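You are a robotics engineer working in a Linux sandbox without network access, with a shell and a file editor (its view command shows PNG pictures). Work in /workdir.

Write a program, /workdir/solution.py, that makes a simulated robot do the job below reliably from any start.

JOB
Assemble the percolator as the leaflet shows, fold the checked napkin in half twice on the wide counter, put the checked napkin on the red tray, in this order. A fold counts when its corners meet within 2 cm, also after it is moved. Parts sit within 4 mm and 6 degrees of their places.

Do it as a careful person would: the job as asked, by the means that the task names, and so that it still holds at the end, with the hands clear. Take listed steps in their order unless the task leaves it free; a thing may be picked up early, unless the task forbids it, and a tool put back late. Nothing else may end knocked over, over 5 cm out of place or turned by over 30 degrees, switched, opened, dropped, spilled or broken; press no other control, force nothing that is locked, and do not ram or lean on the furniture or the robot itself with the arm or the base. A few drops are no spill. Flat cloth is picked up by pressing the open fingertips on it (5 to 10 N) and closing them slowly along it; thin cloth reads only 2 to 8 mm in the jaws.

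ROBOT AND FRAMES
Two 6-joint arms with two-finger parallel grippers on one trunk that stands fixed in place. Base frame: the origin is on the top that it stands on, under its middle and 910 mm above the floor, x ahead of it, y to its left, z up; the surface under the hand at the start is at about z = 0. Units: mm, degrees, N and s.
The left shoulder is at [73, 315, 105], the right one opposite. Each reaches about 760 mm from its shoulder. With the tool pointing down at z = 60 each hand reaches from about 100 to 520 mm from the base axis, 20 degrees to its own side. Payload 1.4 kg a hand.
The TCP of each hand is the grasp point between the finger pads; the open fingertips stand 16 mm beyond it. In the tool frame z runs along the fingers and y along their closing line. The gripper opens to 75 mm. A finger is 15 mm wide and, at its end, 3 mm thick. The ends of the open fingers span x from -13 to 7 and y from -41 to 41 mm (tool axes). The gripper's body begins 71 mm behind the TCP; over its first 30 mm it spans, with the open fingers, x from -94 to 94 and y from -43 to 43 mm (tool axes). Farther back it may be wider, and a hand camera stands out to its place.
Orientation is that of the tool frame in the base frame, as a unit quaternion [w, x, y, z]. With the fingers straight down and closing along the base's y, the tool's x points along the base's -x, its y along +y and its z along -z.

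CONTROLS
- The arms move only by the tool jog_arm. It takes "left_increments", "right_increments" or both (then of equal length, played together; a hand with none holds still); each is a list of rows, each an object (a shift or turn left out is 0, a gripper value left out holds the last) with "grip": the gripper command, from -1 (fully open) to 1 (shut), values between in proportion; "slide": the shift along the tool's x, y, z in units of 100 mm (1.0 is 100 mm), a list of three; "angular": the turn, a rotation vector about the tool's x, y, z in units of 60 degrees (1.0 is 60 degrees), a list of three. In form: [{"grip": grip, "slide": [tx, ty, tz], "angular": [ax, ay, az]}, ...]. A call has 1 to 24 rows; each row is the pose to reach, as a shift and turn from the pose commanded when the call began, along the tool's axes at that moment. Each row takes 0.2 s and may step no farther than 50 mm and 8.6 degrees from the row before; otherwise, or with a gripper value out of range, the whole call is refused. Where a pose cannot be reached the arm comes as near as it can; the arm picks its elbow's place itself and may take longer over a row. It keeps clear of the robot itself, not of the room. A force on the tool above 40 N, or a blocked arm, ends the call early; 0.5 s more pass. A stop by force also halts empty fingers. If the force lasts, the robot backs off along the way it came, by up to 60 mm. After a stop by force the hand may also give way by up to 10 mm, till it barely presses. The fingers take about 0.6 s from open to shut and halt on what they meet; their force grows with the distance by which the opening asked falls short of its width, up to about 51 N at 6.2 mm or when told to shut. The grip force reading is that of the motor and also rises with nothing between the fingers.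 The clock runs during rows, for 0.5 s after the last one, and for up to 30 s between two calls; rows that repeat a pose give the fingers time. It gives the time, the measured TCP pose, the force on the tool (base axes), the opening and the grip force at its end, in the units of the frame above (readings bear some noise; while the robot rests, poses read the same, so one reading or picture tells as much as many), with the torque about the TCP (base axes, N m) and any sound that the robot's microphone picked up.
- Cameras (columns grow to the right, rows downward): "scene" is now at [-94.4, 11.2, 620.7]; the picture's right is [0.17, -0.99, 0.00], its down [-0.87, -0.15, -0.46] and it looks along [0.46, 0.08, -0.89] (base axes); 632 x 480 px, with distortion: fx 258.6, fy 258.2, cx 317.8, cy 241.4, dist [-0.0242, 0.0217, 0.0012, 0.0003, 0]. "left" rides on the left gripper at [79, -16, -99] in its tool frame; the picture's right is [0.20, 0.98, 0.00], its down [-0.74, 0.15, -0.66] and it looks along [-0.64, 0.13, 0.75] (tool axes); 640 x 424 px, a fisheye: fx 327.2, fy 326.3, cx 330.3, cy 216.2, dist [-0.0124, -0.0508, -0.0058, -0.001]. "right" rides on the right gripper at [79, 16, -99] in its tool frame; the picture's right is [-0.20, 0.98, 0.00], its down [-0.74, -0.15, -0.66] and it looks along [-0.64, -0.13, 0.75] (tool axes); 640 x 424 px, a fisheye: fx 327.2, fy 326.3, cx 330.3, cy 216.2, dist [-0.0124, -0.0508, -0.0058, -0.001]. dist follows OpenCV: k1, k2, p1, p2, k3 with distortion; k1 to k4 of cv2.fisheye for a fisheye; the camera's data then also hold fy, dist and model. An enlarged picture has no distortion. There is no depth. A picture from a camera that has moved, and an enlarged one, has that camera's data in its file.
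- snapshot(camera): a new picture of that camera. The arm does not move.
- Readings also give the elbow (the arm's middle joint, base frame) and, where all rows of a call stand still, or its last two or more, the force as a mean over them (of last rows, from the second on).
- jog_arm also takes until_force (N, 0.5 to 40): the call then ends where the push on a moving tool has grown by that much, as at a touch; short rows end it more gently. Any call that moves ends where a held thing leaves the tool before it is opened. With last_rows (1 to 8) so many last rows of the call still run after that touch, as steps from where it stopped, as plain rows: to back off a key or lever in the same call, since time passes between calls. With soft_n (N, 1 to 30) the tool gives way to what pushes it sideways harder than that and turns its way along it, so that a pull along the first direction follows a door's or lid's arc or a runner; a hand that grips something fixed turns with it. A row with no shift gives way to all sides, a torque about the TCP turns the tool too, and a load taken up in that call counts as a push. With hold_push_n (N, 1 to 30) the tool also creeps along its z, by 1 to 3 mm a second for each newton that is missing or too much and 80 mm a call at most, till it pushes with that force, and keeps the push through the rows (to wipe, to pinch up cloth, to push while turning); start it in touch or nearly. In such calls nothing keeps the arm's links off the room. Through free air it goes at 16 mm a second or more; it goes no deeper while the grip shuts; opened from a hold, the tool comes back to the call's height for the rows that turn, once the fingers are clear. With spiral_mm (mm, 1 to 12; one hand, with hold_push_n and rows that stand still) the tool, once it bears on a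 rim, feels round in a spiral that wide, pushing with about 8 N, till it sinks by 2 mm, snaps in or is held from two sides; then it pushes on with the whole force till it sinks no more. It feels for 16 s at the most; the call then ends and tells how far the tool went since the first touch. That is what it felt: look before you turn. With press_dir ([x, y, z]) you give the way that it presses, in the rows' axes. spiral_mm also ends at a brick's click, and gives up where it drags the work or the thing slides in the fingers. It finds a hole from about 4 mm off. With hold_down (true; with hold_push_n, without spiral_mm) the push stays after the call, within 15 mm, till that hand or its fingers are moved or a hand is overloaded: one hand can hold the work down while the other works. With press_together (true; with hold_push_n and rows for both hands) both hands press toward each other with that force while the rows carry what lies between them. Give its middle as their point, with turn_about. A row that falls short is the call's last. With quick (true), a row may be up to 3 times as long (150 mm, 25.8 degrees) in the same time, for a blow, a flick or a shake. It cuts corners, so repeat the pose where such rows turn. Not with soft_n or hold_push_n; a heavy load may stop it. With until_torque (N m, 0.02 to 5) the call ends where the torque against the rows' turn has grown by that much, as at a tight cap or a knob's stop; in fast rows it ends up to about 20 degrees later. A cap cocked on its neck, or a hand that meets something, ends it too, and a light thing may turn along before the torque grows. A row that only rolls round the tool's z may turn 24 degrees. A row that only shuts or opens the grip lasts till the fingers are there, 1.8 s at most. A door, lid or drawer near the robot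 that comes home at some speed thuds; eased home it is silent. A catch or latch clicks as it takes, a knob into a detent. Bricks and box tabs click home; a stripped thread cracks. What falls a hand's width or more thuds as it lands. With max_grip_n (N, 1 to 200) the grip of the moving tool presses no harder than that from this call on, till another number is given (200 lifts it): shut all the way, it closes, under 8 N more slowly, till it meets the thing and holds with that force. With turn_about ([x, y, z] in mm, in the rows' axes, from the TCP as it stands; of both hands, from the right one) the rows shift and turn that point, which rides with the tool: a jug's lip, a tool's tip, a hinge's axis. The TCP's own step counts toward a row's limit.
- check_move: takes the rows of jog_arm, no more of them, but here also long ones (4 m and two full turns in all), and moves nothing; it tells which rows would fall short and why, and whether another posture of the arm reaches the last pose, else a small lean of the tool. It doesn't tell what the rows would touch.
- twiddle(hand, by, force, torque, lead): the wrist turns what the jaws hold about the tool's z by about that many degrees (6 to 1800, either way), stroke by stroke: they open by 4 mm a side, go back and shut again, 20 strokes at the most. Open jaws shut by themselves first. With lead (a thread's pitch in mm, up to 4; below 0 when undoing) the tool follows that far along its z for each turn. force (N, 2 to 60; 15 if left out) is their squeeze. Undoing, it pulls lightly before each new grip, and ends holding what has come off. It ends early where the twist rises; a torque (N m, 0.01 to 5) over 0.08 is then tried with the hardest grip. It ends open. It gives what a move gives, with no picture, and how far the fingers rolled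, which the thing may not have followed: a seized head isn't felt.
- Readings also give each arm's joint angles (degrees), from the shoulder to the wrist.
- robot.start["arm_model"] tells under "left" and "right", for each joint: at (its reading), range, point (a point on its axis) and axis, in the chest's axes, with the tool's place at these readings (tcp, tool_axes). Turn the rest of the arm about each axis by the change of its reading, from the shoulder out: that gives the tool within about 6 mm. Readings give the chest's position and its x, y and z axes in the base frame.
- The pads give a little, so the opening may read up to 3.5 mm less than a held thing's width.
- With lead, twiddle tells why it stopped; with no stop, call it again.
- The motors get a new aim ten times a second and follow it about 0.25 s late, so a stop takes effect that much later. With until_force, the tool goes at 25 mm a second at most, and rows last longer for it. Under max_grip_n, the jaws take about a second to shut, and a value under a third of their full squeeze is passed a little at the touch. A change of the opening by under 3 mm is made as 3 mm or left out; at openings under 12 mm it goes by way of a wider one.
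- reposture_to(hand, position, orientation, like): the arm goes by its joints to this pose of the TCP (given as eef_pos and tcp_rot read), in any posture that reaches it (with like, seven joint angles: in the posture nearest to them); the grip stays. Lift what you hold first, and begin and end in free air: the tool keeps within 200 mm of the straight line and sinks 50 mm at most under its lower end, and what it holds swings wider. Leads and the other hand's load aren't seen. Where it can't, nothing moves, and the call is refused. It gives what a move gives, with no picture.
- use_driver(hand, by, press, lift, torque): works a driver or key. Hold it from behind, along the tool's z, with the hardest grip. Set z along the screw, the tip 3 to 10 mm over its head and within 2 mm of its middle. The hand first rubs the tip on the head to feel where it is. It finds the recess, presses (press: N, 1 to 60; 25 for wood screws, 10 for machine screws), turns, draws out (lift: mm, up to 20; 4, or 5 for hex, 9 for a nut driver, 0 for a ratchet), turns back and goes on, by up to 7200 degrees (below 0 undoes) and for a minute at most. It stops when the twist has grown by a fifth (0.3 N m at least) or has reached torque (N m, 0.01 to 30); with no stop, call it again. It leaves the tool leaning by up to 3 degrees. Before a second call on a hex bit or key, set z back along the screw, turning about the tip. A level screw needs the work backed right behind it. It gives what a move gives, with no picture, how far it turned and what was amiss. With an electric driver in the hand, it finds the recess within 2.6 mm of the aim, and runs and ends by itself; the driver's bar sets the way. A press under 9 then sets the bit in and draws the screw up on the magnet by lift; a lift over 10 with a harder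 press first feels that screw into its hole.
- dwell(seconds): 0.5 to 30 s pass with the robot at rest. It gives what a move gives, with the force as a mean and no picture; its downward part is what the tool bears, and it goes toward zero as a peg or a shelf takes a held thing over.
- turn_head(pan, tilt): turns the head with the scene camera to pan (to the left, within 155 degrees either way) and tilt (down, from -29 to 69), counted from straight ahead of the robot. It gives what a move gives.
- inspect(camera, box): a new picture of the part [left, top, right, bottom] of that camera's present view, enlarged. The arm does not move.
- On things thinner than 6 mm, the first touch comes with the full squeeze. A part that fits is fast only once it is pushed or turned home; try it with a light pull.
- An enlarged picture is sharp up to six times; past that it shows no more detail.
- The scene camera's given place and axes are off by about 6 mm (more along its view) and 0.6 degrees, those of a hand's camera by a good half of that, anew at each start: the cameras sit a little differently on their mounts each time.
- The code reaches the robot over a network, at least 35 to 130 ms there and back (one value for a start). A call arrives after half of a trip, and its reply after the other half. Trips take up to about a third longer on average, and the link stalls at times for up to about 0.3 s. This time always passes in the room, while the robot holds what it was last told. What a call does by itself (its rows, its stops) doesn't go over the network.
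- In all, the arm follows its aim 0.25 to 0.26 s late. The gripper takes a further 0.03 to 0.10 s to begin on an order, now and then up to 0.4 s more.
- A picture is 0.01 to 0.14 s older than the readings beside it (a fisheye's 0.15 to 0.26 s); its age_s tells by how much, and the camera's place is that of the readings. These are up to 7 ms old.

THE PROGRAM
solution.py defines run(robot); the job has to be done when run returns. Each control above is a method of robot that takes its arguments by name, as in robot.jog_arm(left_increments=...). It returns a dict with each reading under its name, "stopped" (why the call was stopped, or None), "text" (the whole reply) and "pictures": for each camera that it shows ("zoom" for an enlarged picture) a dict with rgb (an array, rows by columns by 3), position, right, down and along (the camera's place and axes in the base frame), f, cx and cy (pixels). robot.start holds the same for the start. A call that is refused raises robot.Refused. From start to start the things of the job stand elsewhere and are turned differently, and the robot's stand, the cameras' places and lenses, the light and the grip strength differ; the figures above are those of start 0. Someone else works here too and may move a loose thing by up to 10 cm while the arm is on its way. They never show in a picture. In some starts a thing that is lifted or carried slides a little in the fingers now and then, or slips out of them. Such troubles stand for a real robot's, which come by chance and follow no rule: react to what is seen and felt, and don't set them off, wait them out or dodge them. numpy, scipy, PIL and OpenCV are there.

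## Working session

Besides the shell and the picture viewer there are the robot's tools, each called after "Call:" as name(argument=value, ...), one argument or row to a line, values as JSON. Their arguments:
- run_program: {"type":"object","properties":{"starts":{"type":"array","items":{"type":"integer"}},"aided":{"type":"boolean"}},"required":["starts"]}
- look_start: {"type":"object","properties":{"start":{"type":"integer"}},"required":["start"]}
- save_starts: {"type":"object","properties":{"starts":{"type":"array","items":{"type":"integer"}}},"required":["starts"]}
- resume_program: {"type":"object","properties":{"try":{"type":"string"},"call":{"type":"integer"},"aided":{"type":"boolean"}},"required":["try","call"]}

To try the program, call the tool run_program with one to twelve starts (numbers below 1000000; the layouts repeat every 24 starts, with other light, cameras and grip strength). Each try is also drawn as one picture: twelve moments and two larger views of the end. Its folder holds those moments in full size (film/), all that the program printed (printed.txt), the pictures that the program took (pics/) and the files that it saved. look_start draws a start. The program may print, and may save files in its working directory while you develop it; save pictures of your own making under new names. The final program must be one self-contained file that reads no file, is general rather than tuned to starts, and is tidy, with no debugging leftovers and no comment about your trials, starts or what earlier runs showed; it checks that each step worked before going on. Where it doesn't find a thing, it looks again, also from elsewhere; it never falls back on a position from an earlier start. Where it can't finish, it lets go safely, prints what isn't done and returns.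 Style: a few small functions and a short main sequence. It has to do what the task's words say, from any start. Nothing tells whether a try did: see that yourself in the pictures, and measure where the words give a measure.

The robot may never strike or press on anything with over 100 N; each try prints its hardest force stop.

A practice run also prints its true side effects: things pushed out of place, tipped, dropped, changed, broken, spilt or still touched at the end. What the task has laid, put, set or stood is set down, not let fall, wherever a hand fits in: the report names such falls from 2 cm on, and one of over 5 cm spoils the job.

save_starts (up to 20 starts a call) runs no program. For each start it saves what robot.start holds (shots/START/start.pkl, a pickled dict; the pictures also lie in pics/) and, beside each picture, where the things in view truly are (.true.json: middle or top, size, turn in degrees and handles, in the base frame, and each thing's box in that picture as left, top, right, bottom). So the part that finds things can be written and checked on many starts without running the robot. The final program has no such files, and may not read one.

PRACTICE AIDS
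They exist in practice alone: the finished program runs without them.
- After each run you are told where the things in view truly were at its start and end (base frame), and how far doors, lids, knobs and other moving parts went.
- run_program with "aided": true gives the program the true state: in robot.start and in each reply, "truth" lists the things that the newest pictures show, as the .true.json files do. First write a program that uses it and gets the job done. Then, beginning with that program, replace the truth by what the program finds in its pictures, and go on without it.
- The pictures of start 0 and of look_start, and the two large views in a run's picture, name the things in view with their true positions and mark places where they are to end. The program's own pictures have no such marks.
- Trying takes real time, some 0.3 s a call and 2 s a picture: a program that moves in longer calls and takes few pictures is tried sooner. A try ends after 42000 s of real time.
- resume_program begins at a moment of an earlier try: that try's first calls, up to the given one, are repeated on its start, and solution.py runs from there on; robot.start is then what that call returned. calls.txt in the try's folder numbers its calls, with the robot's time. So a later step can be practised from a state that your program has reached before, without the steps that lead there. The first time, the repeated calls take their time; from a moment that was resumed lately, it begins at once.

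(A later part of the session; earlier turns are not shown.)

```bash
cd /workdir && cat dev/src/a_geometry.py dev/src/b_robot.py
```

```text
"""Assemble the percolator, fold the checked napkin twice and lay it on the red tray."""
import os, pickle  # dbg
import re
from collections import namedtuple
from contextlib import suppress

import cv2
import numpy as np
from scipy.ndimage import grey_erosion, uniform_filter1d
from scipy.spatial.transform import Rotation

UP = np.array([0.0, 0.0, 1.0])
FLAT = np.array([1.0, 1.0, 0.0])


class Trouble(Exception):
    """A step went wrong in a way that may be worth another attempt."""


def attempt(step, *arguments, tries):
    """Do a step, beginning it anew after trouble."""
    for left in reversed(range(tries)):
        try:
            return step(*arguments)
        except Trouble as trouble:
            say('TROUBLE', step.__name__, trouble)  # dbg
            if not left:
                raise
            print(f'Trying again: {trouble}')


QUIET = [0]  # dbg
def say(*a):  # dbg
    with np.printoptions(precision=1, suppress=True, linewidth=200), open('asm.txt' if QUIET[0] else 'out.txt', 'a') as f:  # dbg
        print(' '.join(' '.join(f'{x:.2f}' if isinstance(x, (float, np.floating)) else str(x) for x in a).split()), file=f)  # dbg
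# ---------------------------------------------------------------- geometry

def rigid(R=np.eye(3), p=(0, 0, 0)):
    T = np.eye(4)
    T[:3, :3], T[:3, 3] = R, p
    return T


def inv(T):
    return rigid(T[:3, :3].T, -T[:3, :3].T @ T[:3, 3])


def apply(T, points):
    return np.asarray(points, float) @ T[:3, :3].T + T[:3, 3]


def rotvec(v):
    return Rotation.from_rotvec(v).as_matrix()


def turn_of(R):
    return Rotation.from_matrix(R).as_rotvec()


def about_z(degrees):
    return rotvec(UP * np.radians(degrees))


def norm(v):
    return np.linalg.norm(v, axis=-1)


def unit(v):
    return np.asarray(v, float) / np.linalg.norm(v)


def heading(v):
    return np.degrees(np.arctan2(v[1], v[0]))


def towards(degrees):
    return about_z(degrees)[:, 0]


def at_height(p, z):
    return np.array([p[0], p[1], z], float)


def shift(T, d):
    return rigid(T[:3, :3], T[:3, 3] + d)


def gap(A, B):
    """Shift and turn (base axes) that lead from pose A to pose B."""
    return np.r_[B[:3, 3] - A[:3, 3], turn_of(B[:3, :3] @ A[:3, :3].T)]


def nudge(T, d):
    return rigid(rotvec(d[3:]) @ T[:3, :3], T[:3, 3] + d[:3])


def line(A, B, step):
    d = gap(A, B)
    n = int(norm(d[:3]) / step) + 1
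    return [nudge(A, d * (i + 1) / n) for i in range(n)]


def circle(centre, radius, n=24):
    a = np.linspace(0, 2 * np.pi, n, endpoint=False)
    return np.asarray(centre, float) + radius * np.c_[np.cos(a), np.sin(a), 0 * a]


def lattice(*axes):
    return np.array(np.meshgrid(*axes, indexing='ij'), float).reshape(len(axes), -1).T


def plane(lo, hi, z, res):
    x, y = np.meshgrid(np.arange(lo[0], hi[0], res), np.arange(lo[1], hi[1], res), indexing='ij')
    return np.dstack([x, y, 0 * x + z])


TIP = np.array([-3.0, 0.0, 16.0])  # between the fingertips, in the tool frame


def tips_at(p, yaw, lean=0):
    """Tool pose with the fingertips at p, pointing down but leaning towards yaw."""
    R = Rotation.from_euler('ZY', [yaw, 180 - lean], degrees=True).as_matrix()
    return rigid(R, np.asarray(p, float) - R @ TIP)


def tilted(T, way, degrees):
    """The tool pose T, turned about its fingertips so that it points more that way."""
    R = rotvec(np.cross(way, UP) * np.radians(degrees)) @ T[:3, :3]
    return rigid(R, apply(T, TIP) - R @ TIP)


# ---------------------------------------------------------------- pictures

def sample(image, uv):
    """The image's values at the pixels uv; NaN outside it."""
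    uv = np.asarray(uv, np.float32)
    return cv2.remap(image, uv[..., 0], uv[..., 1], cv2.INTER_LINEAR,
                     borderMode=cv2.BORDER_CONSTANT, borderValue=(np.nan,) * 4)


def blur(image, sigma):
    return cv2.GaussianBlur(image.astype(np.float32), (0, 0), sigma)


class View:
    """A picture with its camera, and a mask of what is hidden by the hand or its load."""

    def __init__(self, picture):
        self.rgb = picture['rgb'].astype(np.float32)
        self.hidden = np.zeros(self.rgb.shape[:2], np.uint8)
        self.f = np.array([picture['f'], picture.get('fy', picture['f'])])
        self.centre = np.array([picture['cx'], picture['cy']])
        self.model, self.k = picture.get('model'), picture.get('dist')
        axes = np.array([picture['right'], picture['down'], picture['along']]).T
        self.pose = rigid(Rotation.from_matrix(axes).as_matrix(), picture['position'])

    @property
    def eye(self):
        return self.pose[:3, 3]

    def pixels(self, points):
        c, k = (np.asarray(points, float) - self.eye) @ self.pose[:3, :3], self.k
        if self.model == 'fisheye':
            r = np.hypot(c[..., 0], c[..., 1]) + 1e-9
            t = np.arctan2(r, c[..., 2])
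            xy = c[..., :2] * (t * np.polyval([*k[::-1], 1], np.minimum(t, 1.3) ** 2) / r)[..., None]
        else:
            xy = c[..., :2] / np.maximum(c[..., 2:], 1e-3)
            if self.model == 'radial':
                r2 = np.sum(xy * xy, -1, keepdims=True)
                p = np.array([k[3], k[2]])
                xy = xy * (np.polyval([k[4], k[1], k[0], 1], r2) + 2 * (xy @ p)[..., None]) + p * r2
        return xy * self.f + self.centre

    def box(self, points):
        """The part of the picture that holds these points."""
        uv, size = self.pixels(points), np.array(self.rgb.shape[1::-1])
        lo = np.clip(uv.min(0), 0, size - 60)
        return [int(u) for u in (*lo, *np.clip(uv.max(0), lo + 60, size))]

    def hide(self, points):
        hull = cv2.convexHull(np.clip(self.pixels(points), -3000, 3000).astype(np.int32))
        cv2.fillConvexPoly(self.hidden, hull, 1)

    def top_down(self, grid):
        """The colours at the points of a level grid; NaN where they aren't seen."""
        image = sample(np.where(self.hidden[..., None] > 0, np.float32('nan'), self.rgb), self.pixels(grid))
        d = grid - self.eye
        image[(-d[..., 2] < 0.25 * norm(d)) | (d @ self.pose[:3, 2] < 0.45 * norm(d))] = np.nan
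        return image


# ---------------------------------------------------------------- the robot

JOINTS = [0, 1, 3, 4, 5, 6]  # the joints that move
DRIFT = np.diag(np.r_[np.full(6, np.radians(0.15)), 2, 2, 2] ** 2)
FINGER = np.array([(x, y, z) for z, xs, ys in ((17.5, (7, -9), (-1, 3.5)), (-45, (8, -60), (-1.5, 20)))
                   for x in xs for y in ys])
FINGER_OUTLINES = [  # (y, z) of the open fingers' edges as the left camera sees them against the tool's plane x = 0
    np.array([(-53.9, -23.2), (-46.9, -4.7), (-44.4, 10.3), (-42.4, 23.3), (-40.9, 24.1),
              (-39.4, 23.3), (-36.7, 10.3), (-34.9, -4.7), (-33.7, -23.2)]),
    np.array([(27, -23.2), (30.7, -4.7), (35, 11.5), (41, 22.8), (43.2, 24.8),
              (44.7, 23.5), (46.7, 11.5), (49.7, -4.7), (57, -21.2)])]
HAND_BALLS = np.array([(-15, 22, -25, 24), (-15, -22, -25, 24), (-25, 30, -85, 30), (-25, -30, -85, 30),
                       (-44, 0, -125, 42), (30, 0, -120, 15), (80, 0, -114, 32)], float)


def read_pose(reply, side):
    w, x, y, z = reply[side + '_tcp_rot']
    return rigid(Rotation.from_quat([x, y, z, w]).as_matrix(), reply[side + '_eef_pos'])


class Arm:
    """One arm. Its true pose is the read one with joint offsets and a shift that are learnt from pictures."""

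    def __init__(self, rig, side):
        start = rig.robot.start
        model, chest = start['arm_model'][side], np.array(start['chest position'])
        self.rig, self.side, self.sign = rig, side, 1 if side == 'left' else -1
        self.zero, self.limits = np.radians(model['at'])[JOINTS], np.radians(model['range'])[JOINTS]
        self.points = np.array(model['point'])[JOINTS] + chest
        self.axes = np.array([unit(model['axis'][j]) for j in JOINTS])
        self.tool = rigid(Rotation.from_matrix(np.array(model['tool_axes']).T).as_matrix(), model['tcp'] + chest)
        self.base = self.points[0] * FLAT
        self.log = []  # dbg
        self.lens = View(start['pictures'][side])
        self.camera = inv(read_pose(start, side)) @ self.lens.pose
        self.offsets, self.bias, self.mount = np.zeros(6), np.zeros(3), np.zeros(3)
        self.cov = np.diag(np.r_[np.radians([1.5, 2, 2, 4, 3, 4]), 8, 8, 3] ** 2)

    def chain(self, q):
        """The tool's pose, its Jacobian and the joints' places at the angles q."""
        T, axes, points = np.eye(4), [], []
        for axis, point, angle in zip(self.axes, self.points, q - self.zero):
            axes.append(T[:3, :3] @ axis)
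            points.append(apply(T, point))
            R = rotvec(axis * angle)
            T = T @ rigid(R, point - R @ point)
        T = T @ self.tool
        return T, np.c_[np.cross(axes, T[:3, 3] - points), axes].T, np.array(points)

    def invert(self, T, q):
        weight = np.array([1, 1, 1, 200, 200, 200])
        for _ in range(40):
            now, J, _ = self.chain(q)
            e, J = gap(now, T) * weight, J * weight[:, None]
            if np.abs(e).max() < 0.05:
                break
            dq = np.linalg.solve(J.T @ J + 25 * np.eye(6), J.T @ e)
            q = q + dq * min(1, 0.4 / np.abs(dq).max())
        return q, np.abs(e).max() < 0.5

    def solve(self, T):
        """The joint readings for the true pose T, and the degrees they have to spare."""
        q, found = self.invert(shift(T, -self.bias), np.radians([self.bearing(T[:3, 3]), 25, 80, 70, 90, 0]))
        q = q - self.offsets
        return q, np.degrees(min(*(q - self.limits[:, 0]), *(self.limits[:, 1] - q))) if found else -99

    def update(self, reply):
        self.read, self.width = read_pose(reply, self.side), reply[self.side + '_width']
        self.moment = np.array(reply[self.side + '_moment'])
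        self.q = self.invert(self.read, np.radians(reply[self.side + '_joint angles'])[JOINTS])[0]

    @property
    def pose(self):
        return shift(self.chain(self.q + self.offsets)[0], self.bias)

    @property
    def tip(self):
        return apply(self.pose, TIP)

    def bearing(self, p):
        return heading(p - self.base)

    def raised(self, T, z):
        """The pose T with its tips at the height z, leaning outward by as much more as the joints need."""
        p = at_height(apply(T, TIP), z)
        for angle in np.arange(0, 90, 2):
            pose = tilted(shift(T, p - apply(T, TIP)), towards(self.bearing(p)), angle)
            if self.solve(pose)[1] > 3:
                return pose
        raise Trouble(f'the {self.side} hand cannot reach {np.round(p)}')

    def swing(self, goal):
        """A path to the goal that curves round the arm's base."""
        ends = [(self.bearing(T[:3, 3]), norm((T[:3, 3] - self.base)[:2]), T[2, 3]) for T in (self.pose, goal)]
        first, last = (about_z(-end[0]) @ T[:3, :3] for end, T in zip(ends, (self.pose, goal)))
        turn = turn_of(last @ first.T)
        return [rigid(about_z(a) @ rotvec(turn * i / 4) @ first, self.base + r * towards(a) + UP * z)
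                for i, (a, r, z) in enumerate(np.linspace(*ends, 5))][1:]

    def clearance(self, T, posts=()):
        """The room (mm) between the hand at T and its own arm or the posts (place, radius, top), and the hand as balls."""
        q, spare = self.solve(T)
        shoulder, elbow, *wrist = self.chain(q)[2][1:5]
        balls, radii = np.vstack([apply(T, HAND_BALLS[:, :3]), wrist]), np.r_[HAND_BALLS[:, 3], 45, 42]
        link = elbow - shoulder
        along = np.clip((balls - shoulder) @ link / (link @ link), 0, 1)
        room = [norm(balls - shoulder - along[:, None] * link) - 36, np.r_[999, 999, balls[2:, 2]]]
        for place, radius, top in (*posts, (self.base, 58, 150)):
            room.append(np.hypot(np.maximum(norm((balls - place)[:, :2]) - radius, 0), np.maximum(balls[:, 2] - top, 0)))
        return min(np.min(room - radii), 3 * spare) if spare > 2 else spare - 100, np.c_[balls, radii]

    def sensitivity(self, p):
        """How the place and turn of the hand at the point p depend on the offsets and the shift."""
        T, J, _ = self.chain(self.q + self.offsets)
        J[:3] += np.cross(J[3:].T, p - T[:3, 3]).T
        return np.c_[J, np.eye(6, 3)]

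    def learn(self, p, error, sigma):
        """Kalman update with the seen error of the hand's place and turn at the point p."""
        H, cov = self.sensitivity(p), self.cov + DRIFT
        gain = cov @ H.T @ np.linalg.inv(H @ cov @ H.T + np.diag(sigma) ** 2)
        step = gain @ error
        self.offsets, self.bias, self.cov = self.offsets + step[:6], self.bias + step[6:], cov - gain @ H @ cov

    def learn_height(self, p, z, sigma):
        self.learn(p, [0, 0, z - p[2], 0, 0, 0], [99, 99, sigma, 1, 1, 1])

    def look(self, points=None):
        """A picture of the hand's camera, enlarged on the points if there are any."""
        robot = self.rig.robot
        self.lens.pose = self.pose @ shift(self.camera, self.mount)
        if points is None:
            view = View(robot.snapshot(camera=self.side)['pictures'][self.side])
        else:
            view = View(robot.inspect(camera=self.side, box=self.lens.box(points))['pictures']['zoom'])
        view.pose = self.pose @ shift(inv(self.read) @ view.pose, self.mount)
        for sign in (-1, 1):
            view.hide(apply(self.pose, (FINGER + [0, self.width / 2, 0]) * [1, sign, 1]))
        return view

    def find_mount(self):
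        """Work out where the camera sits from where it shows the fully open fingers."""
        view, mirror = self.look(), np.array([1, self.sign, 1])
        grid = np.roll(plane((-75, -45), (75, 40), 0, 0.25), 1, -1) * mirror
        image = np.sqrt(np.nan_to_num(sample(view.rgb, view.pixels(apply(self.pose, grid)))))
        gy, gz = np.gradient(cv2.GaussianBlur(image, (0, 0), 1.5), axis=(0, 1))
        eye, rows, values = apply(inv(self.pose), view.eye), [], []
        for outline in FINGER_OUTLINES:
            score = 0
            for a, b in zip(outline, outline[1:]):
                t = unit(b - a)
                edge = np.sqrt(norm(gy * t[1] - gz * t[0])) - 0.5 * np.sqrt(norm(gy * t[0] + gz * t[1]))
                for i, j in np.round((np.linspace(a, b, 10)[1:-1] + [75, 45]) * 4).astype(int):
                    score = score + edge[i - 48:i + 49, j - 48:j + 49]
            seen = np.array(np.unravel_index(cv2.GaussianBlur(score, (0, 0), 1).argmax(), score.shape)) / 4 - 12
            ray = unit(np.r_[0, outline[4] + seen] * mirror - eye)
            rows.append(np.eye(3) - np.outer(ray, ray))
            values.append(rows[-1] @ (np.r_[0, outline[4]] * mirror - eye))
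        A, b = np.vstack(rows), np.concatenate(values)
        move = np.linalg.solve(A.T @ A + 0.0025 * np.eye(3), A.T @ b)
        say('mount', self.side, move, np.abs(A @ move - b).max())  # dbg
        if np.abs(A @ move - b).max() > 0.8:
            return False
        self.mount = self.mount + move
        return True


class Rig:
    """Both arms and the scene camera."""

    def __init__(self, robot):
        self.robot, self.clicked, self.on_cloth = robot, False, False
        self.arms = self.left, self.right = Arm(self, 'left'), Arm(self, 'right')
        self.lens = View(robot.start['pictures']['scene'])
        for arm in self.arms:
            arm.update(robot.start)

    def jog(self, rows, **options):
        """Play the rows, and tell whether all of them ran. Cloth that springs off the pads merely ends the call."""
        try:
            reply = self.robot.jog_arm(**{arm.side + '_increments': r for arm, r in rows.items()}, **options)
        except self.robot.Refused as refusal:
            say('REFUSED', str(refusal)[:200])  # dbg
            raise Trouble(str(refusal))
        for arm in self.arms:
            arm.update(reply)
        self.clicked |= bool(re.search('^heard.*(snap|click)', reply['text'], re.MULTILINE))
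        notes = [l[:230] for l in reply['text'].split('\n') if 'reach' in l or 'leant' in l or l.startswith('heard')]  # dbg
        if reply['stopped'] or notes: say('NOTE', str(reply['stopped'])[:130], notes)  # dbg
        if reply['stopped'] and not (self.on_cloth and 'left the tool' in reply['stopped']):
            raise Trouble(reply['stopped'])
        return not reply['stopped']

    def go(self, paths, step=40, turn=8, width=None, **options):
        """Lead the arms together through their true poses, by at most `step` mm and `turn` degrees a row."""
        arms = list(paths)
        origin = now = [arm.read for arm in arms]
        rows, stages = [], list(zip(*(path if isinstance(path, list) else [path] for path in paths.values())))
        for goals in stages:
            gaps = np.array([gap(T, arm.chain(arm.solve(goal)[0])[0]) for arm, T, goal in zip(arms, now, goals)])
            n = int(max(*norm(gaps[:, :3]) / step, *np.degrees(norm(gaps[:, 3:])) / turn)) + 1
            rows += [[nudge(T, d * (i + 1) / n) for T, d in zip(now, gaps)] for i in range(n)]
            now = rows[-1]
        while rows:
            batch = {arm: [jog_row(inv(origin[k]) @ row[k], width) for row in rows[:24]] for k, arm in enumerate(arms)}
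            if self.jog(batch, **options):
                origin, rows = rows[:24][-1], rows[24:]
            else:
                passed = np.argmin([norm(gap(arms[0].pose, goals[0])) for goals in stages])
                return self.go(dict(zip(arms, map(list, zip(*stages[passed:])))), step, turn, width, **options)

    def settle(self, goals, tolerance=1.5, **options):
        """Go to the goals, and make up for what the soft joints fall short by."""
        self.go(goals, **options)
        for _ in range(2):
            short = {arm: T for arm, T in goals.items()
                     if norm(gap(arm.pose, T) * [1, 1, 1, 100, 100, 100]) > tolerance}
            if short:
                self.go(short)

    def jaws(self, arm, *widths):
        self.jog({arm: [jog_row(np.eye(4), width) for width in widths]})

    def push(self, arm, force, rows, **options):
        """Press straight down with that force for so many rows."""
        self.jog({arm: [jog_row(np.eye(4), None)] * rows}, hold_push_n=force, press_dir=downward(arm), **options)

    def level(self, arms, force):
        """Rock the open, pressing hands till the fingertips of each bear about alike."""
        for arm in list(arms) * 8:
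            axis = unit(np.cross(arm.pose[:3, 1], UP))
            excess = arm.moment @ axis / max(force * arm.width / 2000, 0.2)
            if abs(excess) > 0.4:
                arm.log.append(round(100 * arm.moment @ axis))  # dbg
                goal = tilted(arm.pose, np.cross(UP, axis), np.clip(excess * abs(excess), -0.6, 0.6))
                self.jog({arm: [jog_row(inv(arm.pose) @ goal, None)] * 2},
                         hold_push_n=force, press_dir=downward(arm), hold_down=True)

    def touch(self, arm, z, force=3, rows=5, **options):
        """Lower the fingertips on to a surface at the height z, and learn the hand's height from it."""
        self.push(arm, force, rows, **options)
        corners = apply(arm.pose, lattice((-8, 6), (-arm.width / 2, arm.width / 2), [16]))
        say('  touch', arm.side, corners[:, 2].min() - z)  # dbg
        arm.learn_height(corners[corners[:, 2].argmin()], z, 0.3)

    def rise(self, arm, z):
        """Take the hand straight up to the height z, leaning it as far as that needs."""
        if arm.tip[2] < z:
            self.go({arm: [arm.raised(arm.pose, h) for h in np.linspace(arm.tip[2], z, 4)[1:]]}, step=25)

    def park(self):
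        """Hold the hands high, out of the scene camera's way."""
        goals = {arm: tips_at(arm.base + [280, 0, 375], 0, 70) for arm in self.arms}
        self.go({arm: arm.swing(T) for arm, T in goals.items() if norm(gap(arm.pose, T)[:3]) > 30}, step=45)

    def scene(self, xs, ys, zs=(0,)):
        """An enlarged picture of the scene camera that holds this region."""
        return View(self.robot.inspect(camera='scene', box=self.lens.box(lattice(xs, ys, zs)))['pictures']['zoom'])


def downward(*arms):
    """The way down in the tools' axes."""
    return unit(-sum(arm.pose[2, :3] for arm in arms)).tolist()


def jog_row(T, width):
    row = {'slide': (T[:3, 3] / 100).tolist(), 'angular': (np.degrees(turn_of(T[:3, :3])) / 60).tolist()}
    if width is not None:
        row['grip'] = float(1 - 2 * width / 75)
    return row
```

```bash
cd /workdir && cat dev/src/e_cloth_vision.py dev/src/g_delivery.py dev/src/z_main.py dev/m_lib.py dev/m_k26.py
```

```text
# ---------------------------------------------------------------- seeing the napkin

Layers = namedtuple('Layers', 'grid cloth counter checks')


def disk(radius):
    return cv2.getStructuringElement(cv2.MORPH_ELLIPSE, (2 * round(radius) + 1,) * 2)


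def layers(view, grid):
    """On a level grid: where the checked cloth shows, where the green counter does, and the checks' contrast."""
    res = grid[1, 0, 0] - grid[0, 0, 0]
    image = view.top_down(grid)
    seen = np.isfinite(image).all(-1)
    r, g, b = np.moveaxis(np.nan_to_num(image) + 4, -1, 0)
    counter, yellow = (r < 0.7 * g) & (b < 1.1 * g) & seen, (g - b) / (g + b)
    dots = (yellow > 0.2) & (r > 0.9 * g) & (r < 1.7 * g) & (g > 50) & seen
    level = blur(g * dots, 20 / res) / (blur(dots, 20 / res) + 1e-6)
    cloth = (cv2.dilate(dots.astype(np.uint8), disk(12 / res)) > 0) & ~counter & (g > 0.7 * level) & seen
    share = blur(cloth, 12 / res) + 1e-6
    checks = (yellow - blur(yellow * cloth, 12 / res) / share) * cloth
    return Layers(grid, cloth, counter, checks / np.sqrt(blur(checks ** 2, 12 / res) / share + 1e-3))


COUNTER = plane((90, -480), (640, 90), 1, 2)


def overview(rig, grid):
    """The layers as the scene camera shows them, with the hands out of its way."""
    rig.park()
    view = rig.scene(grid[[0, -1], 0, 0], grid[0, [0, -1], 1])
    cv2.imwrite(f's{rig.robot.n:03d}_look.jpg', cv2.resize(view.rgb[..., ::-1].astype(np.uint8), (632, 480)))  # dbg
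    return layers(view, grid)


def calibrate(arm, reference, sigma=0.5):
    """Match the hand camera's picture of the napkin to the scene camera's, and learn the arm's errors from it."""
    view, move = arm.look(), np.zeros(6)
    start, H = view.pose, arm.sensitivity(view.eye)
    prior = np.linalg.inv(H @ (arm.cov + DRIFT) @ H.T + np.diag([1, 1, 1, .005, .005, .005]) ** 2)
    for scale in np.repeat((7, 4, 2, 1), 5):
        seen, rays = layers(view, reference.grid), reference.grid - view.eye
        known, both = (seen.cloth | seen.counter) & (reference.cloth | reference.counter), seen.cloth & reference.cloth
        terms = [(3 * seen.cloth, 3 * reference.cloth, known), (seen.checks, reference.checks, both)]
        A, b = prior.copy(), -prior @ move
        for mine, theirs, mask in terms[:2 if scale <= 2 else 1]:
            mine, theirs = (blur(image * mask, scale) / (blur(mask, scale) + 1e-3) for image in (mine, theirs))
            (gx, gy), error, d = np.array(np.gradient((mine + theirs) / 2, 2))[:, mask], (mine - theirs)[mask], rays[mask]
            slope = np.c_[gx, gy, -(gx * d[:, 0] + gy * d[:, 1]) / d[:, 2]]
            J = np.c_[slope, np.cross(d, slope)]
            weighted = J.T * 0.5 / scale ** 2 / ((norm(d) / 200) ** 2 + 0.5) / (1 + (error / 0.7) ** 2)
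            A, b = A + weighted @ J, b + weighted @ error
        move = move + np.linalg.solve(A, b)
        view.pose = nudge(start, move)
    match = np.corrcoef(seen.checks[both], reference.checks[both])[0, 1] if both.sum() > 200 else 0
    fits = match > 0.65 or match > 0.25 and np.mean((seen.cloth == reference.cloth)[known]) > 0.9
    if not fits or match < .6: say('cal', arm.side[0], (move * [1, 1, 1, 57, 57, 57]).round(), match, np.mean((seen.cloth == reference.cloth)[known]))  # dbg
    if fits:
        arm.learn(start[:3, 3], move, np.array([1, 1, 1, .01, .01, .01]) * sigma)
    return fits


def warm_up(rig):
    """Learn the left arm's errors from two looks at the napkin."""
    arm = rig.left
    for hand in rig.arms:
        rig.rise(hand, 200)
    reference = overview(rig, COUNTER)
    poses = [tips_at(p, arm.bearing(p) + roll, 10) for p, roll in (([300, -60, 0], 15), ([330, -20, 0], -15))]
    rig.go({arm: arm.swing(arm.raised(poses[0], 260))}, width=75)
    for T in poses:
        rig.go({arm: arm.raised(T, 170)})
        if not arm.mount.any():
            arm.find_mount()
        calibrate(arm, reference)
    rig.rise(arm, 250)


def silhouette(seen):
    """The points on the rim of the largest piece of cloth."""
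    mask = cv2.morphologyEx(seen.cloth.astype(np.uint8), cv2.MORPH_OPEN, disk(1))
    rims = cv2.findContours(mask, cv2.RETR_EXTERNAL, cv2.CHAIN_APPROX_NONE)[0]
    rim = max(rims, key=cv2.contourArea, default=[])
    if len(rim) < 150:
        raise Trouble('the napkin is not in sight')
    return seen.grid[rim[:, 0, 1], rim[:, 0, 0]] * FLAT


def outermost(rim, way):
    """The corner of the rim that points that way."""
    reach = rim @ way
    return rim[reach > reach.max() - 2].mean(0) + 2 * way


def corners_of(rim):
    """The near left, near right, far right and far left corner of a roughly oblong rim."""
    box = np.c_[cv2.boxPoints(cv2.minAreaRect(rim[:, :2].astype(np.float32))), np.zeros(4)]
    yaw = (heading(box[1] - box[0]) + 45) % 90 - 45
    return np.array([outermost(rim, towards(yaw + angle)) for angle in (135, 225, 315, 45)])


def corner_seen(arm, near, way, within):
    """Where the hand's camera shows the corner that was seen near that place."""
    corner = outermost(silhouette(layers(arm.look(), plane(near - 70, near + 70, 1, 0.5))), way)
    if norm(corner - near) > within:
        raise Trouble('the napkin is not where it was seen')
    return corner


MAST = np.array([40.0, 0.0, 0.0])


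def obstacles(rig):
    """Posts (place, radius, top) that stand for the pot, its knob, handle and spout, the mast and the microwave."""
    pot, view = find_pot(rig, LID)
    ways = circle([0, 0, 0], 1, 72)
    ring = view.top_down(np.array([pot + r * ways + UP * z for r, z in ((55, 100), (65, 100), (75, 95), (75, 80))])) + 4
    black = (ring.max(-1) < 0.6 * np.nanmedian(ring.max(-1))) & (ring[..., 0] > 0.5 * ring[..., 1])
    handle = ways[np.argmax(black.mean(0) + 0.2 * ways @ unit(pot - view.eye))]
    grid = plane((200, -700), (600, -350), 0, 2)
    red, green, _ = np.moveaxis(np.nan_to_num(rig.scene((200, 600), (-700, -350)).top_down(grid)), -1, 0)
    level = np.log(blur(np.maximum(green - red, 0), 1) + 8)
    front = grid[0, 3 + np.clip(level[:, 6:] - level[:, :-6], 0, 1).mean(0).argmax(), 1]
    return [(pot, 44, 118), (pot, 10, 150), (pot + 65 * handle, 15, 110), (pot - 50 * handle, 10, 118),
            (MAST, 30, 600), (np.array([330, front + 45 - 5000, 0]), 5000, 300)]


# ---------------------------------------------------------------- the way to the tray

HALF = 90  # half the side of the twice folded napkin
POSES = np.stack(np.meshgrid(np.arange(100, 500, 10), np.arange(-300, 300, 10), np.arange(-30, 140, 6), indexing='ij'), -1)
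STEPS = lattice(*[(-1, 0, 1)] * 3).astype(int)


def tightness(room):
    return 1 + (np.maximum(25 - room, 0) / 8) ** 2


def pull_cost(poses, tray, posts, base):
    """How bad it is to pull the napkin straight ahead from these poses on to the tray."""
    angle, places = np.radians(poses[..., 2]), poses * FLAT
    ways = np.stack([np.cos(angle), np.sin(angle), 0 * angle], -1)
    ahead, aside = np.sum((tray[:3, 3] - places) * ways, -1), np.cross(ways, tray[:3, 3] - places)[..., 2]
    rooms = [oblong_room(poses + ways * ahead[..., None] * f, (HALF, HALF), posts) for f in np.linspace(0, 1, 10)]
    cramped = np.maximum(195 - norm(places + ways * HALF / 2 - base), 0) + np.maximum(15 - off_tray(tray, places + ways * (HALF + 20)), 0)
    return 2 * np.abs(ahead) / 10 * np.mean(tightness(np.array(rooms)), 0) + (aside / 8) ** 2 + cramped + 1e3 * ((ahead < 0) | (poses[..., 2] > 100))


def plan_lane(pose, tray, posts, base):
    """The poses (x, y, heading) through which the napkin slides to where it is best pulled on to the tray."""
    square = lattice(*[np.linspace(-TRAY_HALF, TRAY_HALF, 9)] * 2, [0])
    rim = [(p, -10, 0) for p in apply(tray, square[np.abs(square).max(1) == TRAY_HALF])]
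    costs, stop = tightness(oblong_room(POSES, (HALF, HALF), posts + rim)), pull_cost(POSES, tray, posts, base)
    to_go, lengths = stop, 0.5 * norm(STEPS)
    for _ in range(90):
        to_go = np.minimum(stop, costs + grey_erosion(to_go, structure=-lengths.reshape(3, 3, 3), mode='nearest'))
    index, path = np.unravel_index(norm(POSES - pose).argmin(), stop.shape), [pose]
    while to_go[index] < stop[index] - 4 * (len(path) == 1):
        options = np.clip(index + STEPS, 0, np.array(stop.shape) - 1)
        index = tuple(options[np.argmin(to_go[tuple(options.T)] + lengths)])
        path.append(POSES[index])
    return uniform_filter1d(np.array(path + path[-1:] * 2, float), 5, axis=0, mode='nearest') if path[1:] else []


class Delivery:
    """Takes the folded napkin to the tray. It stays lying all the way, as its layers would slip if it hung."""

    def __init__(self, napkin):
        self.rig, self.napkin = napkin.rig, napkin
        self.heading, self.tray = 0, None  # the way that the second crease faces

    def look(self, near):
        """Find the napkin, and which of its sides is the second crease."""
        self.napkin.look(near)
        self.heading += (heading(self.napkin.forward) - self.heading + 45) % 90 - 45

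    def stage(self):
        """Slide the napkin round the pot, crease first, till it lies before the tray."""
        rig, napkin = self.rig, self.napkin
        posts = napkin.barriers
        for _ in range(10):
            pose = at_height(napkin.middle, self.heading)
            path = plan_lane(pose, self.tray, posts, rig.left.base)
            if len(path) < 5:
                return
            arm = rig.right if pose[1] < -120 else rig.left
            reach = np.maximum(norm((path - pose) * FLAT) / 170, (path[:, 1] + 170) / 100 * (arm is rig.right))
            path = path[np.maximum.accumulate(reach) < 1]
            say('lane', pose.round(), path[-1].round(), oblong_room(path, (HALF, HALF), posts).min())  # dbg
            napkin.slide(arm, napkin.middle, [motion(napkin.middle, (step - pose) * FLAT, step[2] - pose[2]) for step in path])
            self.heading += 0.85 * (path[-1, 2] - pose[2])
            self.look(path[-1] * FLAT)
        raise Trouble('the napkin does not get to the tray')

    def pull(self):
        """Pin the napkin behind its crease, roll the crease up against that finger, and draw it over the tray's rim."""
        rig, napkin, arm, way = self.rig, self.napkin, self.rig.left, towards(self.heading)
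        pin = napkin.edge(napkin.middle, way) - way * 42
        move = (self.tray[:3, 3] - napkin.middle) * FLAT
        napkin.approach(arm, pin + way * OPENING / 2, self.heading + np.array([-90, 90]),
                        [rigid(p=way * d + UP * 35) for d in (-30, 50, 130)], OPENING)
        close(arm, 'g')  # dbg
        rows = [jog_row(inv(arm.pose) @ shift(arm.pose, way * (max(width, 8) - OPENING) / 2), width)
                for width in (*range(OPENING, 12, -4), 0, 0, 0)]
        try:
            rig.jog({arm: rows}, hold_push_n=PRESS, press_dir=downward(arm))
        except Trouble:
            rig.jaws(arm, 0, 0)
        say('rolled', arm.width); close(arm, 'g')  # dbg
        if arm.width > 1:
            held = arm.pose
            rig.go({arm: shift(held, UP * 40)}, step=10)
            moves = [way * (move @ way) * f for f in (0.1, 0.3, 0.5, 0.7)] + [move]
            rig.go({arm: [arm.raised(shift(held, d), 35) for d in moves]}, step=8)
            rig.go({arm: arm.raised(shift(held, move), TRAY_FLOOR + 10)}, step=8)
            shot(rig, 'x'); close(arm, 'g')  # dbg
        rig.jaws(arm, 20, 40, 60)
        rig.rise(arm, 200)
        self.look(self.tray[:3, 3] * FLAT)

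    def tidy(self):
        """Slide the napkin clear of the tray's rim."""
        napkin = self.napkin
        for _ in range(3):
            say('tidy', off_tray(self.tray, napkin.rim).max())  # dbg
            if off_tray(self.tray, napkin.rim).max() < -12:
                return
            move = (self.tray[:3, 3] - napkin.middle) * FLAT
            angle = (heading(self.tray[:3, 0]) - self.heading + 45) % 90 - 45
            napkin.slide(self.rig.left, at_height(napkin.middle, TRAY_FLOOR),
                         [motion(napkin.middle, move * f, angle * f) for f in np.linspace(0.2, 1, 5)])
            self.look(self.tray[:3, 3] * FLAT)

    def run(self):
        self.look(self.napkin.middle)
        self.tray = find_tray(self.rig.scene((110, 620), (90, 640), (0, 20)))
        self.stage()
        self.pull()
        self.tidy()


# ---------------------------------------------------------------- the job

def run(robot):
    robot = Log(robot)  # dbg
    rig = Rig(robot)
    napkin = Napkin(rig)
    folding = Folding(napkin)
    try:
        warm_up(rig)
        Assembly(rig).run()
        keep(rig)  # dbg
        napkin.look()
        napkin.posts = obstacles(rig)
        rig.on_cloth = True
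        folding.fold((16, 16), 0, 50, 26)
        napkin.look()
        folding.turn()
        keep(rig)  # dbg
        folding.fold((42, 26), 10, 50, 26)
        napkin.look()
        keep(rig)  # dbg
        Delivery(napkin).run()
    except Trouble as trouble:
        QUIET[0] = 0; say('FAILED', trouble)
def nap(rig):
    t = [t for t in rig.robot.truth if t['name'] == 'checked napkin']
    return (np.array(t[0]['own_corners']), {k: v for k, v in t[0].items() if k not in ('name', 'own_corners', 'box')}) if t else (None, None)
def start_no(): return int(os.getcwd().split('start')[-1].split('_')[0])
def variant(): return start_no() // 24
def shot(rig, tag, full=False):
    v = rig.scene((110, 600), (-460, 60)); C, t = nap(rig)
    if tag != 'x': cv2.imwrite(f's{rig.robot.n:03d}_{tag}.jpg', cv2.resize(v.rgb[..., ::-1].astype(np.uint8), (632, 480)))
    if C is not None and tag == 'look': say(tag, str(C.astype(int).tolist()).replace(' ', ''), norm(C - np.roll(C, -1, 0)).round(), norm(C[:2] - C[2:]).round(), 'z', t['top_z'], '#', rig.robot.n)
    return v
def hand(arm, tag):
    cv2.imwrite(f's{arm.rig.robot.n:03d}_{tag}.jpg', arm.look().rgb[..., ::-1].astype(np.uint8))
def keep(rig, *more):
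    pickle.dump(([(a.offsets, a.bias, a.mount, a.cov) for a in rig.arms], dict(rig.robot.start)), open(f'/workdir/dev/cal_{start_no()}.pkl', 'wb'))
    if more: pickle.dump(more[1:], open(f'/workdir/dev/{more[0]}_{start_no()}.pkl', 'wb'))
def resume(robot):
    cal, start = pickle.load(open(f'/workdir/dev/cal_{start_no()}.pkl', 'rb')); log = Log(robot); now = log.start; log.start = start; rig = Rig(log)
    for a, c in zip(rig.arms, cal): a.offsets, a.bias, a.mount, a.cov = c; a.update(now)
    return rig
def close(arm, tag):
    v = arm.look(apply(arm.pose, lattice((-30, 50), (-60, 60), (-10, 20)))); cv2.imwrite(f's{arm.rig.robot.n:03d}_{tag}.jpg', cv2.resize(v.rgb[..., ::-1].astype(np.uint8), (632, 480)))
def run_no(): return int(os.path.basename(os.getcwd().split('_start')[0]))
def report(N):
    C, t = nap(N.rig)
    if C is None: say('look', N.middle[:2].round(), N.sides.round(), '#', N.rig.robot.n); return
    D = norm(C[:, None] - C); f = N.forward; rel = (C - C.mean(0)) @ np.c_[f, np.cross(UP, f)]
    say('look', N.middle[:2].round(), round(heading(f)), N.sides.round(), 'gaps', *[round(d) for d in D[np.triu_indices(4, 1)] if d < 200], str(rel.round().astype(int).tolist()).replace(' ', '') if D.max() < 200 else str(np.round((C[np.argsort(C[:, 2])[::-1]][[0]] * 0 + C[[2, 3] if D[1, 2] < 200 else [1, 3]] - C[[1, 0] if D[1, 2] < 200 else [0, 2]]) @ np.c_[f, np.cross(UP, f)]).astype(int).tolist()).replace(' ', '') * int(np.sort(D[0])[1] < 200), 'z', round(t['top_z']), '#', N.rig.robot.n)
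    return C
def setup(robot):
    global LID
    rig = Rig(Log(robot)); warm_up(rig); napkin = Napkin(rig); napkin.look()
    LID, keepit = POT, LID; napkin.posts = obstacles(rig); LID = keepit
    return rig, napkin
def quiet(f, *a):
    QUIET[0] = 1
    try: return f(*a)
    finally: QUIET[0] = 0
def tent(N):
    rig = N.rig; [hand(a, 't') for a in rig.arms]; C = nap(rig)[0]
    if C is None or N.C is None: return
    second = N.sides[1] < 250; pairs = [(rig.right, 3, 2), (rig.right, 0, 1)] if second else [(rig.right, 1, 2), (rig.left, 0, 3)]
    say('tent', *[f'{norm(C[j] - a.tip):.0f}-{norm(C[i] - a.tip):.0f}' for a, i, j in pairs], 'z', *[round(a.tip[2]) for a in rig.arms], '#', rig.robot.n)
def laid(N):
    rig = N.rig; close(rig.right, 'q'); C = nap(rig)[0]
    if C is not None and N.sides[1] < 250: say('laid', C.mean(0)[:2].round(), str((C - C.mean(0))[:, :2].round().astype(int).tolist()).replace(' ', ''), *[a.tip.round() for a in rig.arms])
def hung(N):
    rig = N.rig
    if N.sides[1] > 250: return
    hand(rig.right, 'h'); C = nap(rig)[0]
    if C is not None: say('hung', str((C - rig.right.tip).round().astype(int).tolist()).replace(' ', ''), round(rig.left.tip[2]))
def posts(rig):
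    global LID
    if start_no() in (3, 29, 42): return obstacles(rig)
    LID, keepit = POT, LID; p = obstacles(rig); LID = keepit; return p

def rel(N, tag, *pts):
    rig = N.rig; C = nap(rig)[0]
    if C is None or N.C is None: return
    f = N.forward; M = np.c_[-f, np.cross(UP, f), UP]
    say(tag, str(((C[[0, 3, 1, 2]] - N.C[0]) @ M).round().astype(int).tolist()).replace(' ', ''), *[((p - N.corners[2]) @ M).round().astype(int) for p in pts], '#', rig.robot.n)
FIRST = {}
def lengths(N, lying, f):
    rig = N.rig; m = np.mean(list(lying.values()), 0) + f * 85; v = rig.scene(m[0] + np.array([-130, 130]), m[1] + np.array([-150, 150]))
    cv2.imwrite(f's{rig.robot.n:03d}_l.jpg', cv2.resize(v.rgb[..., ::-1].astype(np.uint8), (632, 480)))
    N.rim = silhouette(layers(v, plane(m - 150, m + 150, 1, 1))); left = np.cross(UP, f)
    say('len', *[round((N.edge(m + left * a.sign * 50, f) - p) @ f) for a, p in lying.items()], round((N.edge(m, f) - N.edge(m, -f)) @ f))
LOG = []

def ints(v): return str(np.round(v).astype(int).tolist()).replace(' ', '')
def mapped(N): return nap(N.rig)[0] + (FIRST['right'] - N.C[0]) * FLAT
def in_tool(N):
    FIRST['tool'] = apply(inv(N.rig.right.pose), mapped(N)[[0, 3]]); return FIRST['tool']
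def track(N, lying):
    rig = N.rig
    for arm in rig.arms:
        v = arm.look(); im = np.ascontiguousarray(v.rgb[..., ::-1].astype(np.uint8))
        for p in lying.values(): cv2.circle(im, tuple(int(u) for u in v.pixels(p)), 4, (0, 0, 255), -1)
        cv2.imwrite(f's{rig.robot.n:03d}_{arm.side[0].upper()}.jpg', im)
    if rig.robot.truth:
        C = mapped(N); d = lying[rig.left] - lying[rig.right]
        say('trk', round(rig.right.tip[2]), 'hand', ints(apply(rig.right.pose, FIRST['tool'][0]) - C[0]), 'corner', ints((lying[rig.right] - C[2])[:2]), 'w', round(norm(d)), round(heading(d) - 90))
def run(robot):
    if robot.start['t'] > 1: rig = resume(robot); napkin = Napkin(rig); quiet(napkin.look); napkin.posts = posts(rig)
    else: rig, napkin = setup(robot)
    rig.on_cloth = True; F = Folding(napkin)
    def pic(tag): m = napkin.middle; cv2.imwrite(f's999_{tag}.jpg', cv2.resize(rig.scene(m[0] + np.array([-130, 130]), m[1] + np.array([-150, 150])).rgb[..., ::-1].astype(np.uint8), (632, 480)))
    try:
        if napkin.sides.min() > 250: F.first_fold(); napkin.look()
        if napkin.sides.max() > 250: F.second_fold(); napkin.look(); pic('z')
        keep(rig)
    except Trouble as t: say('FAILED', t)
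```

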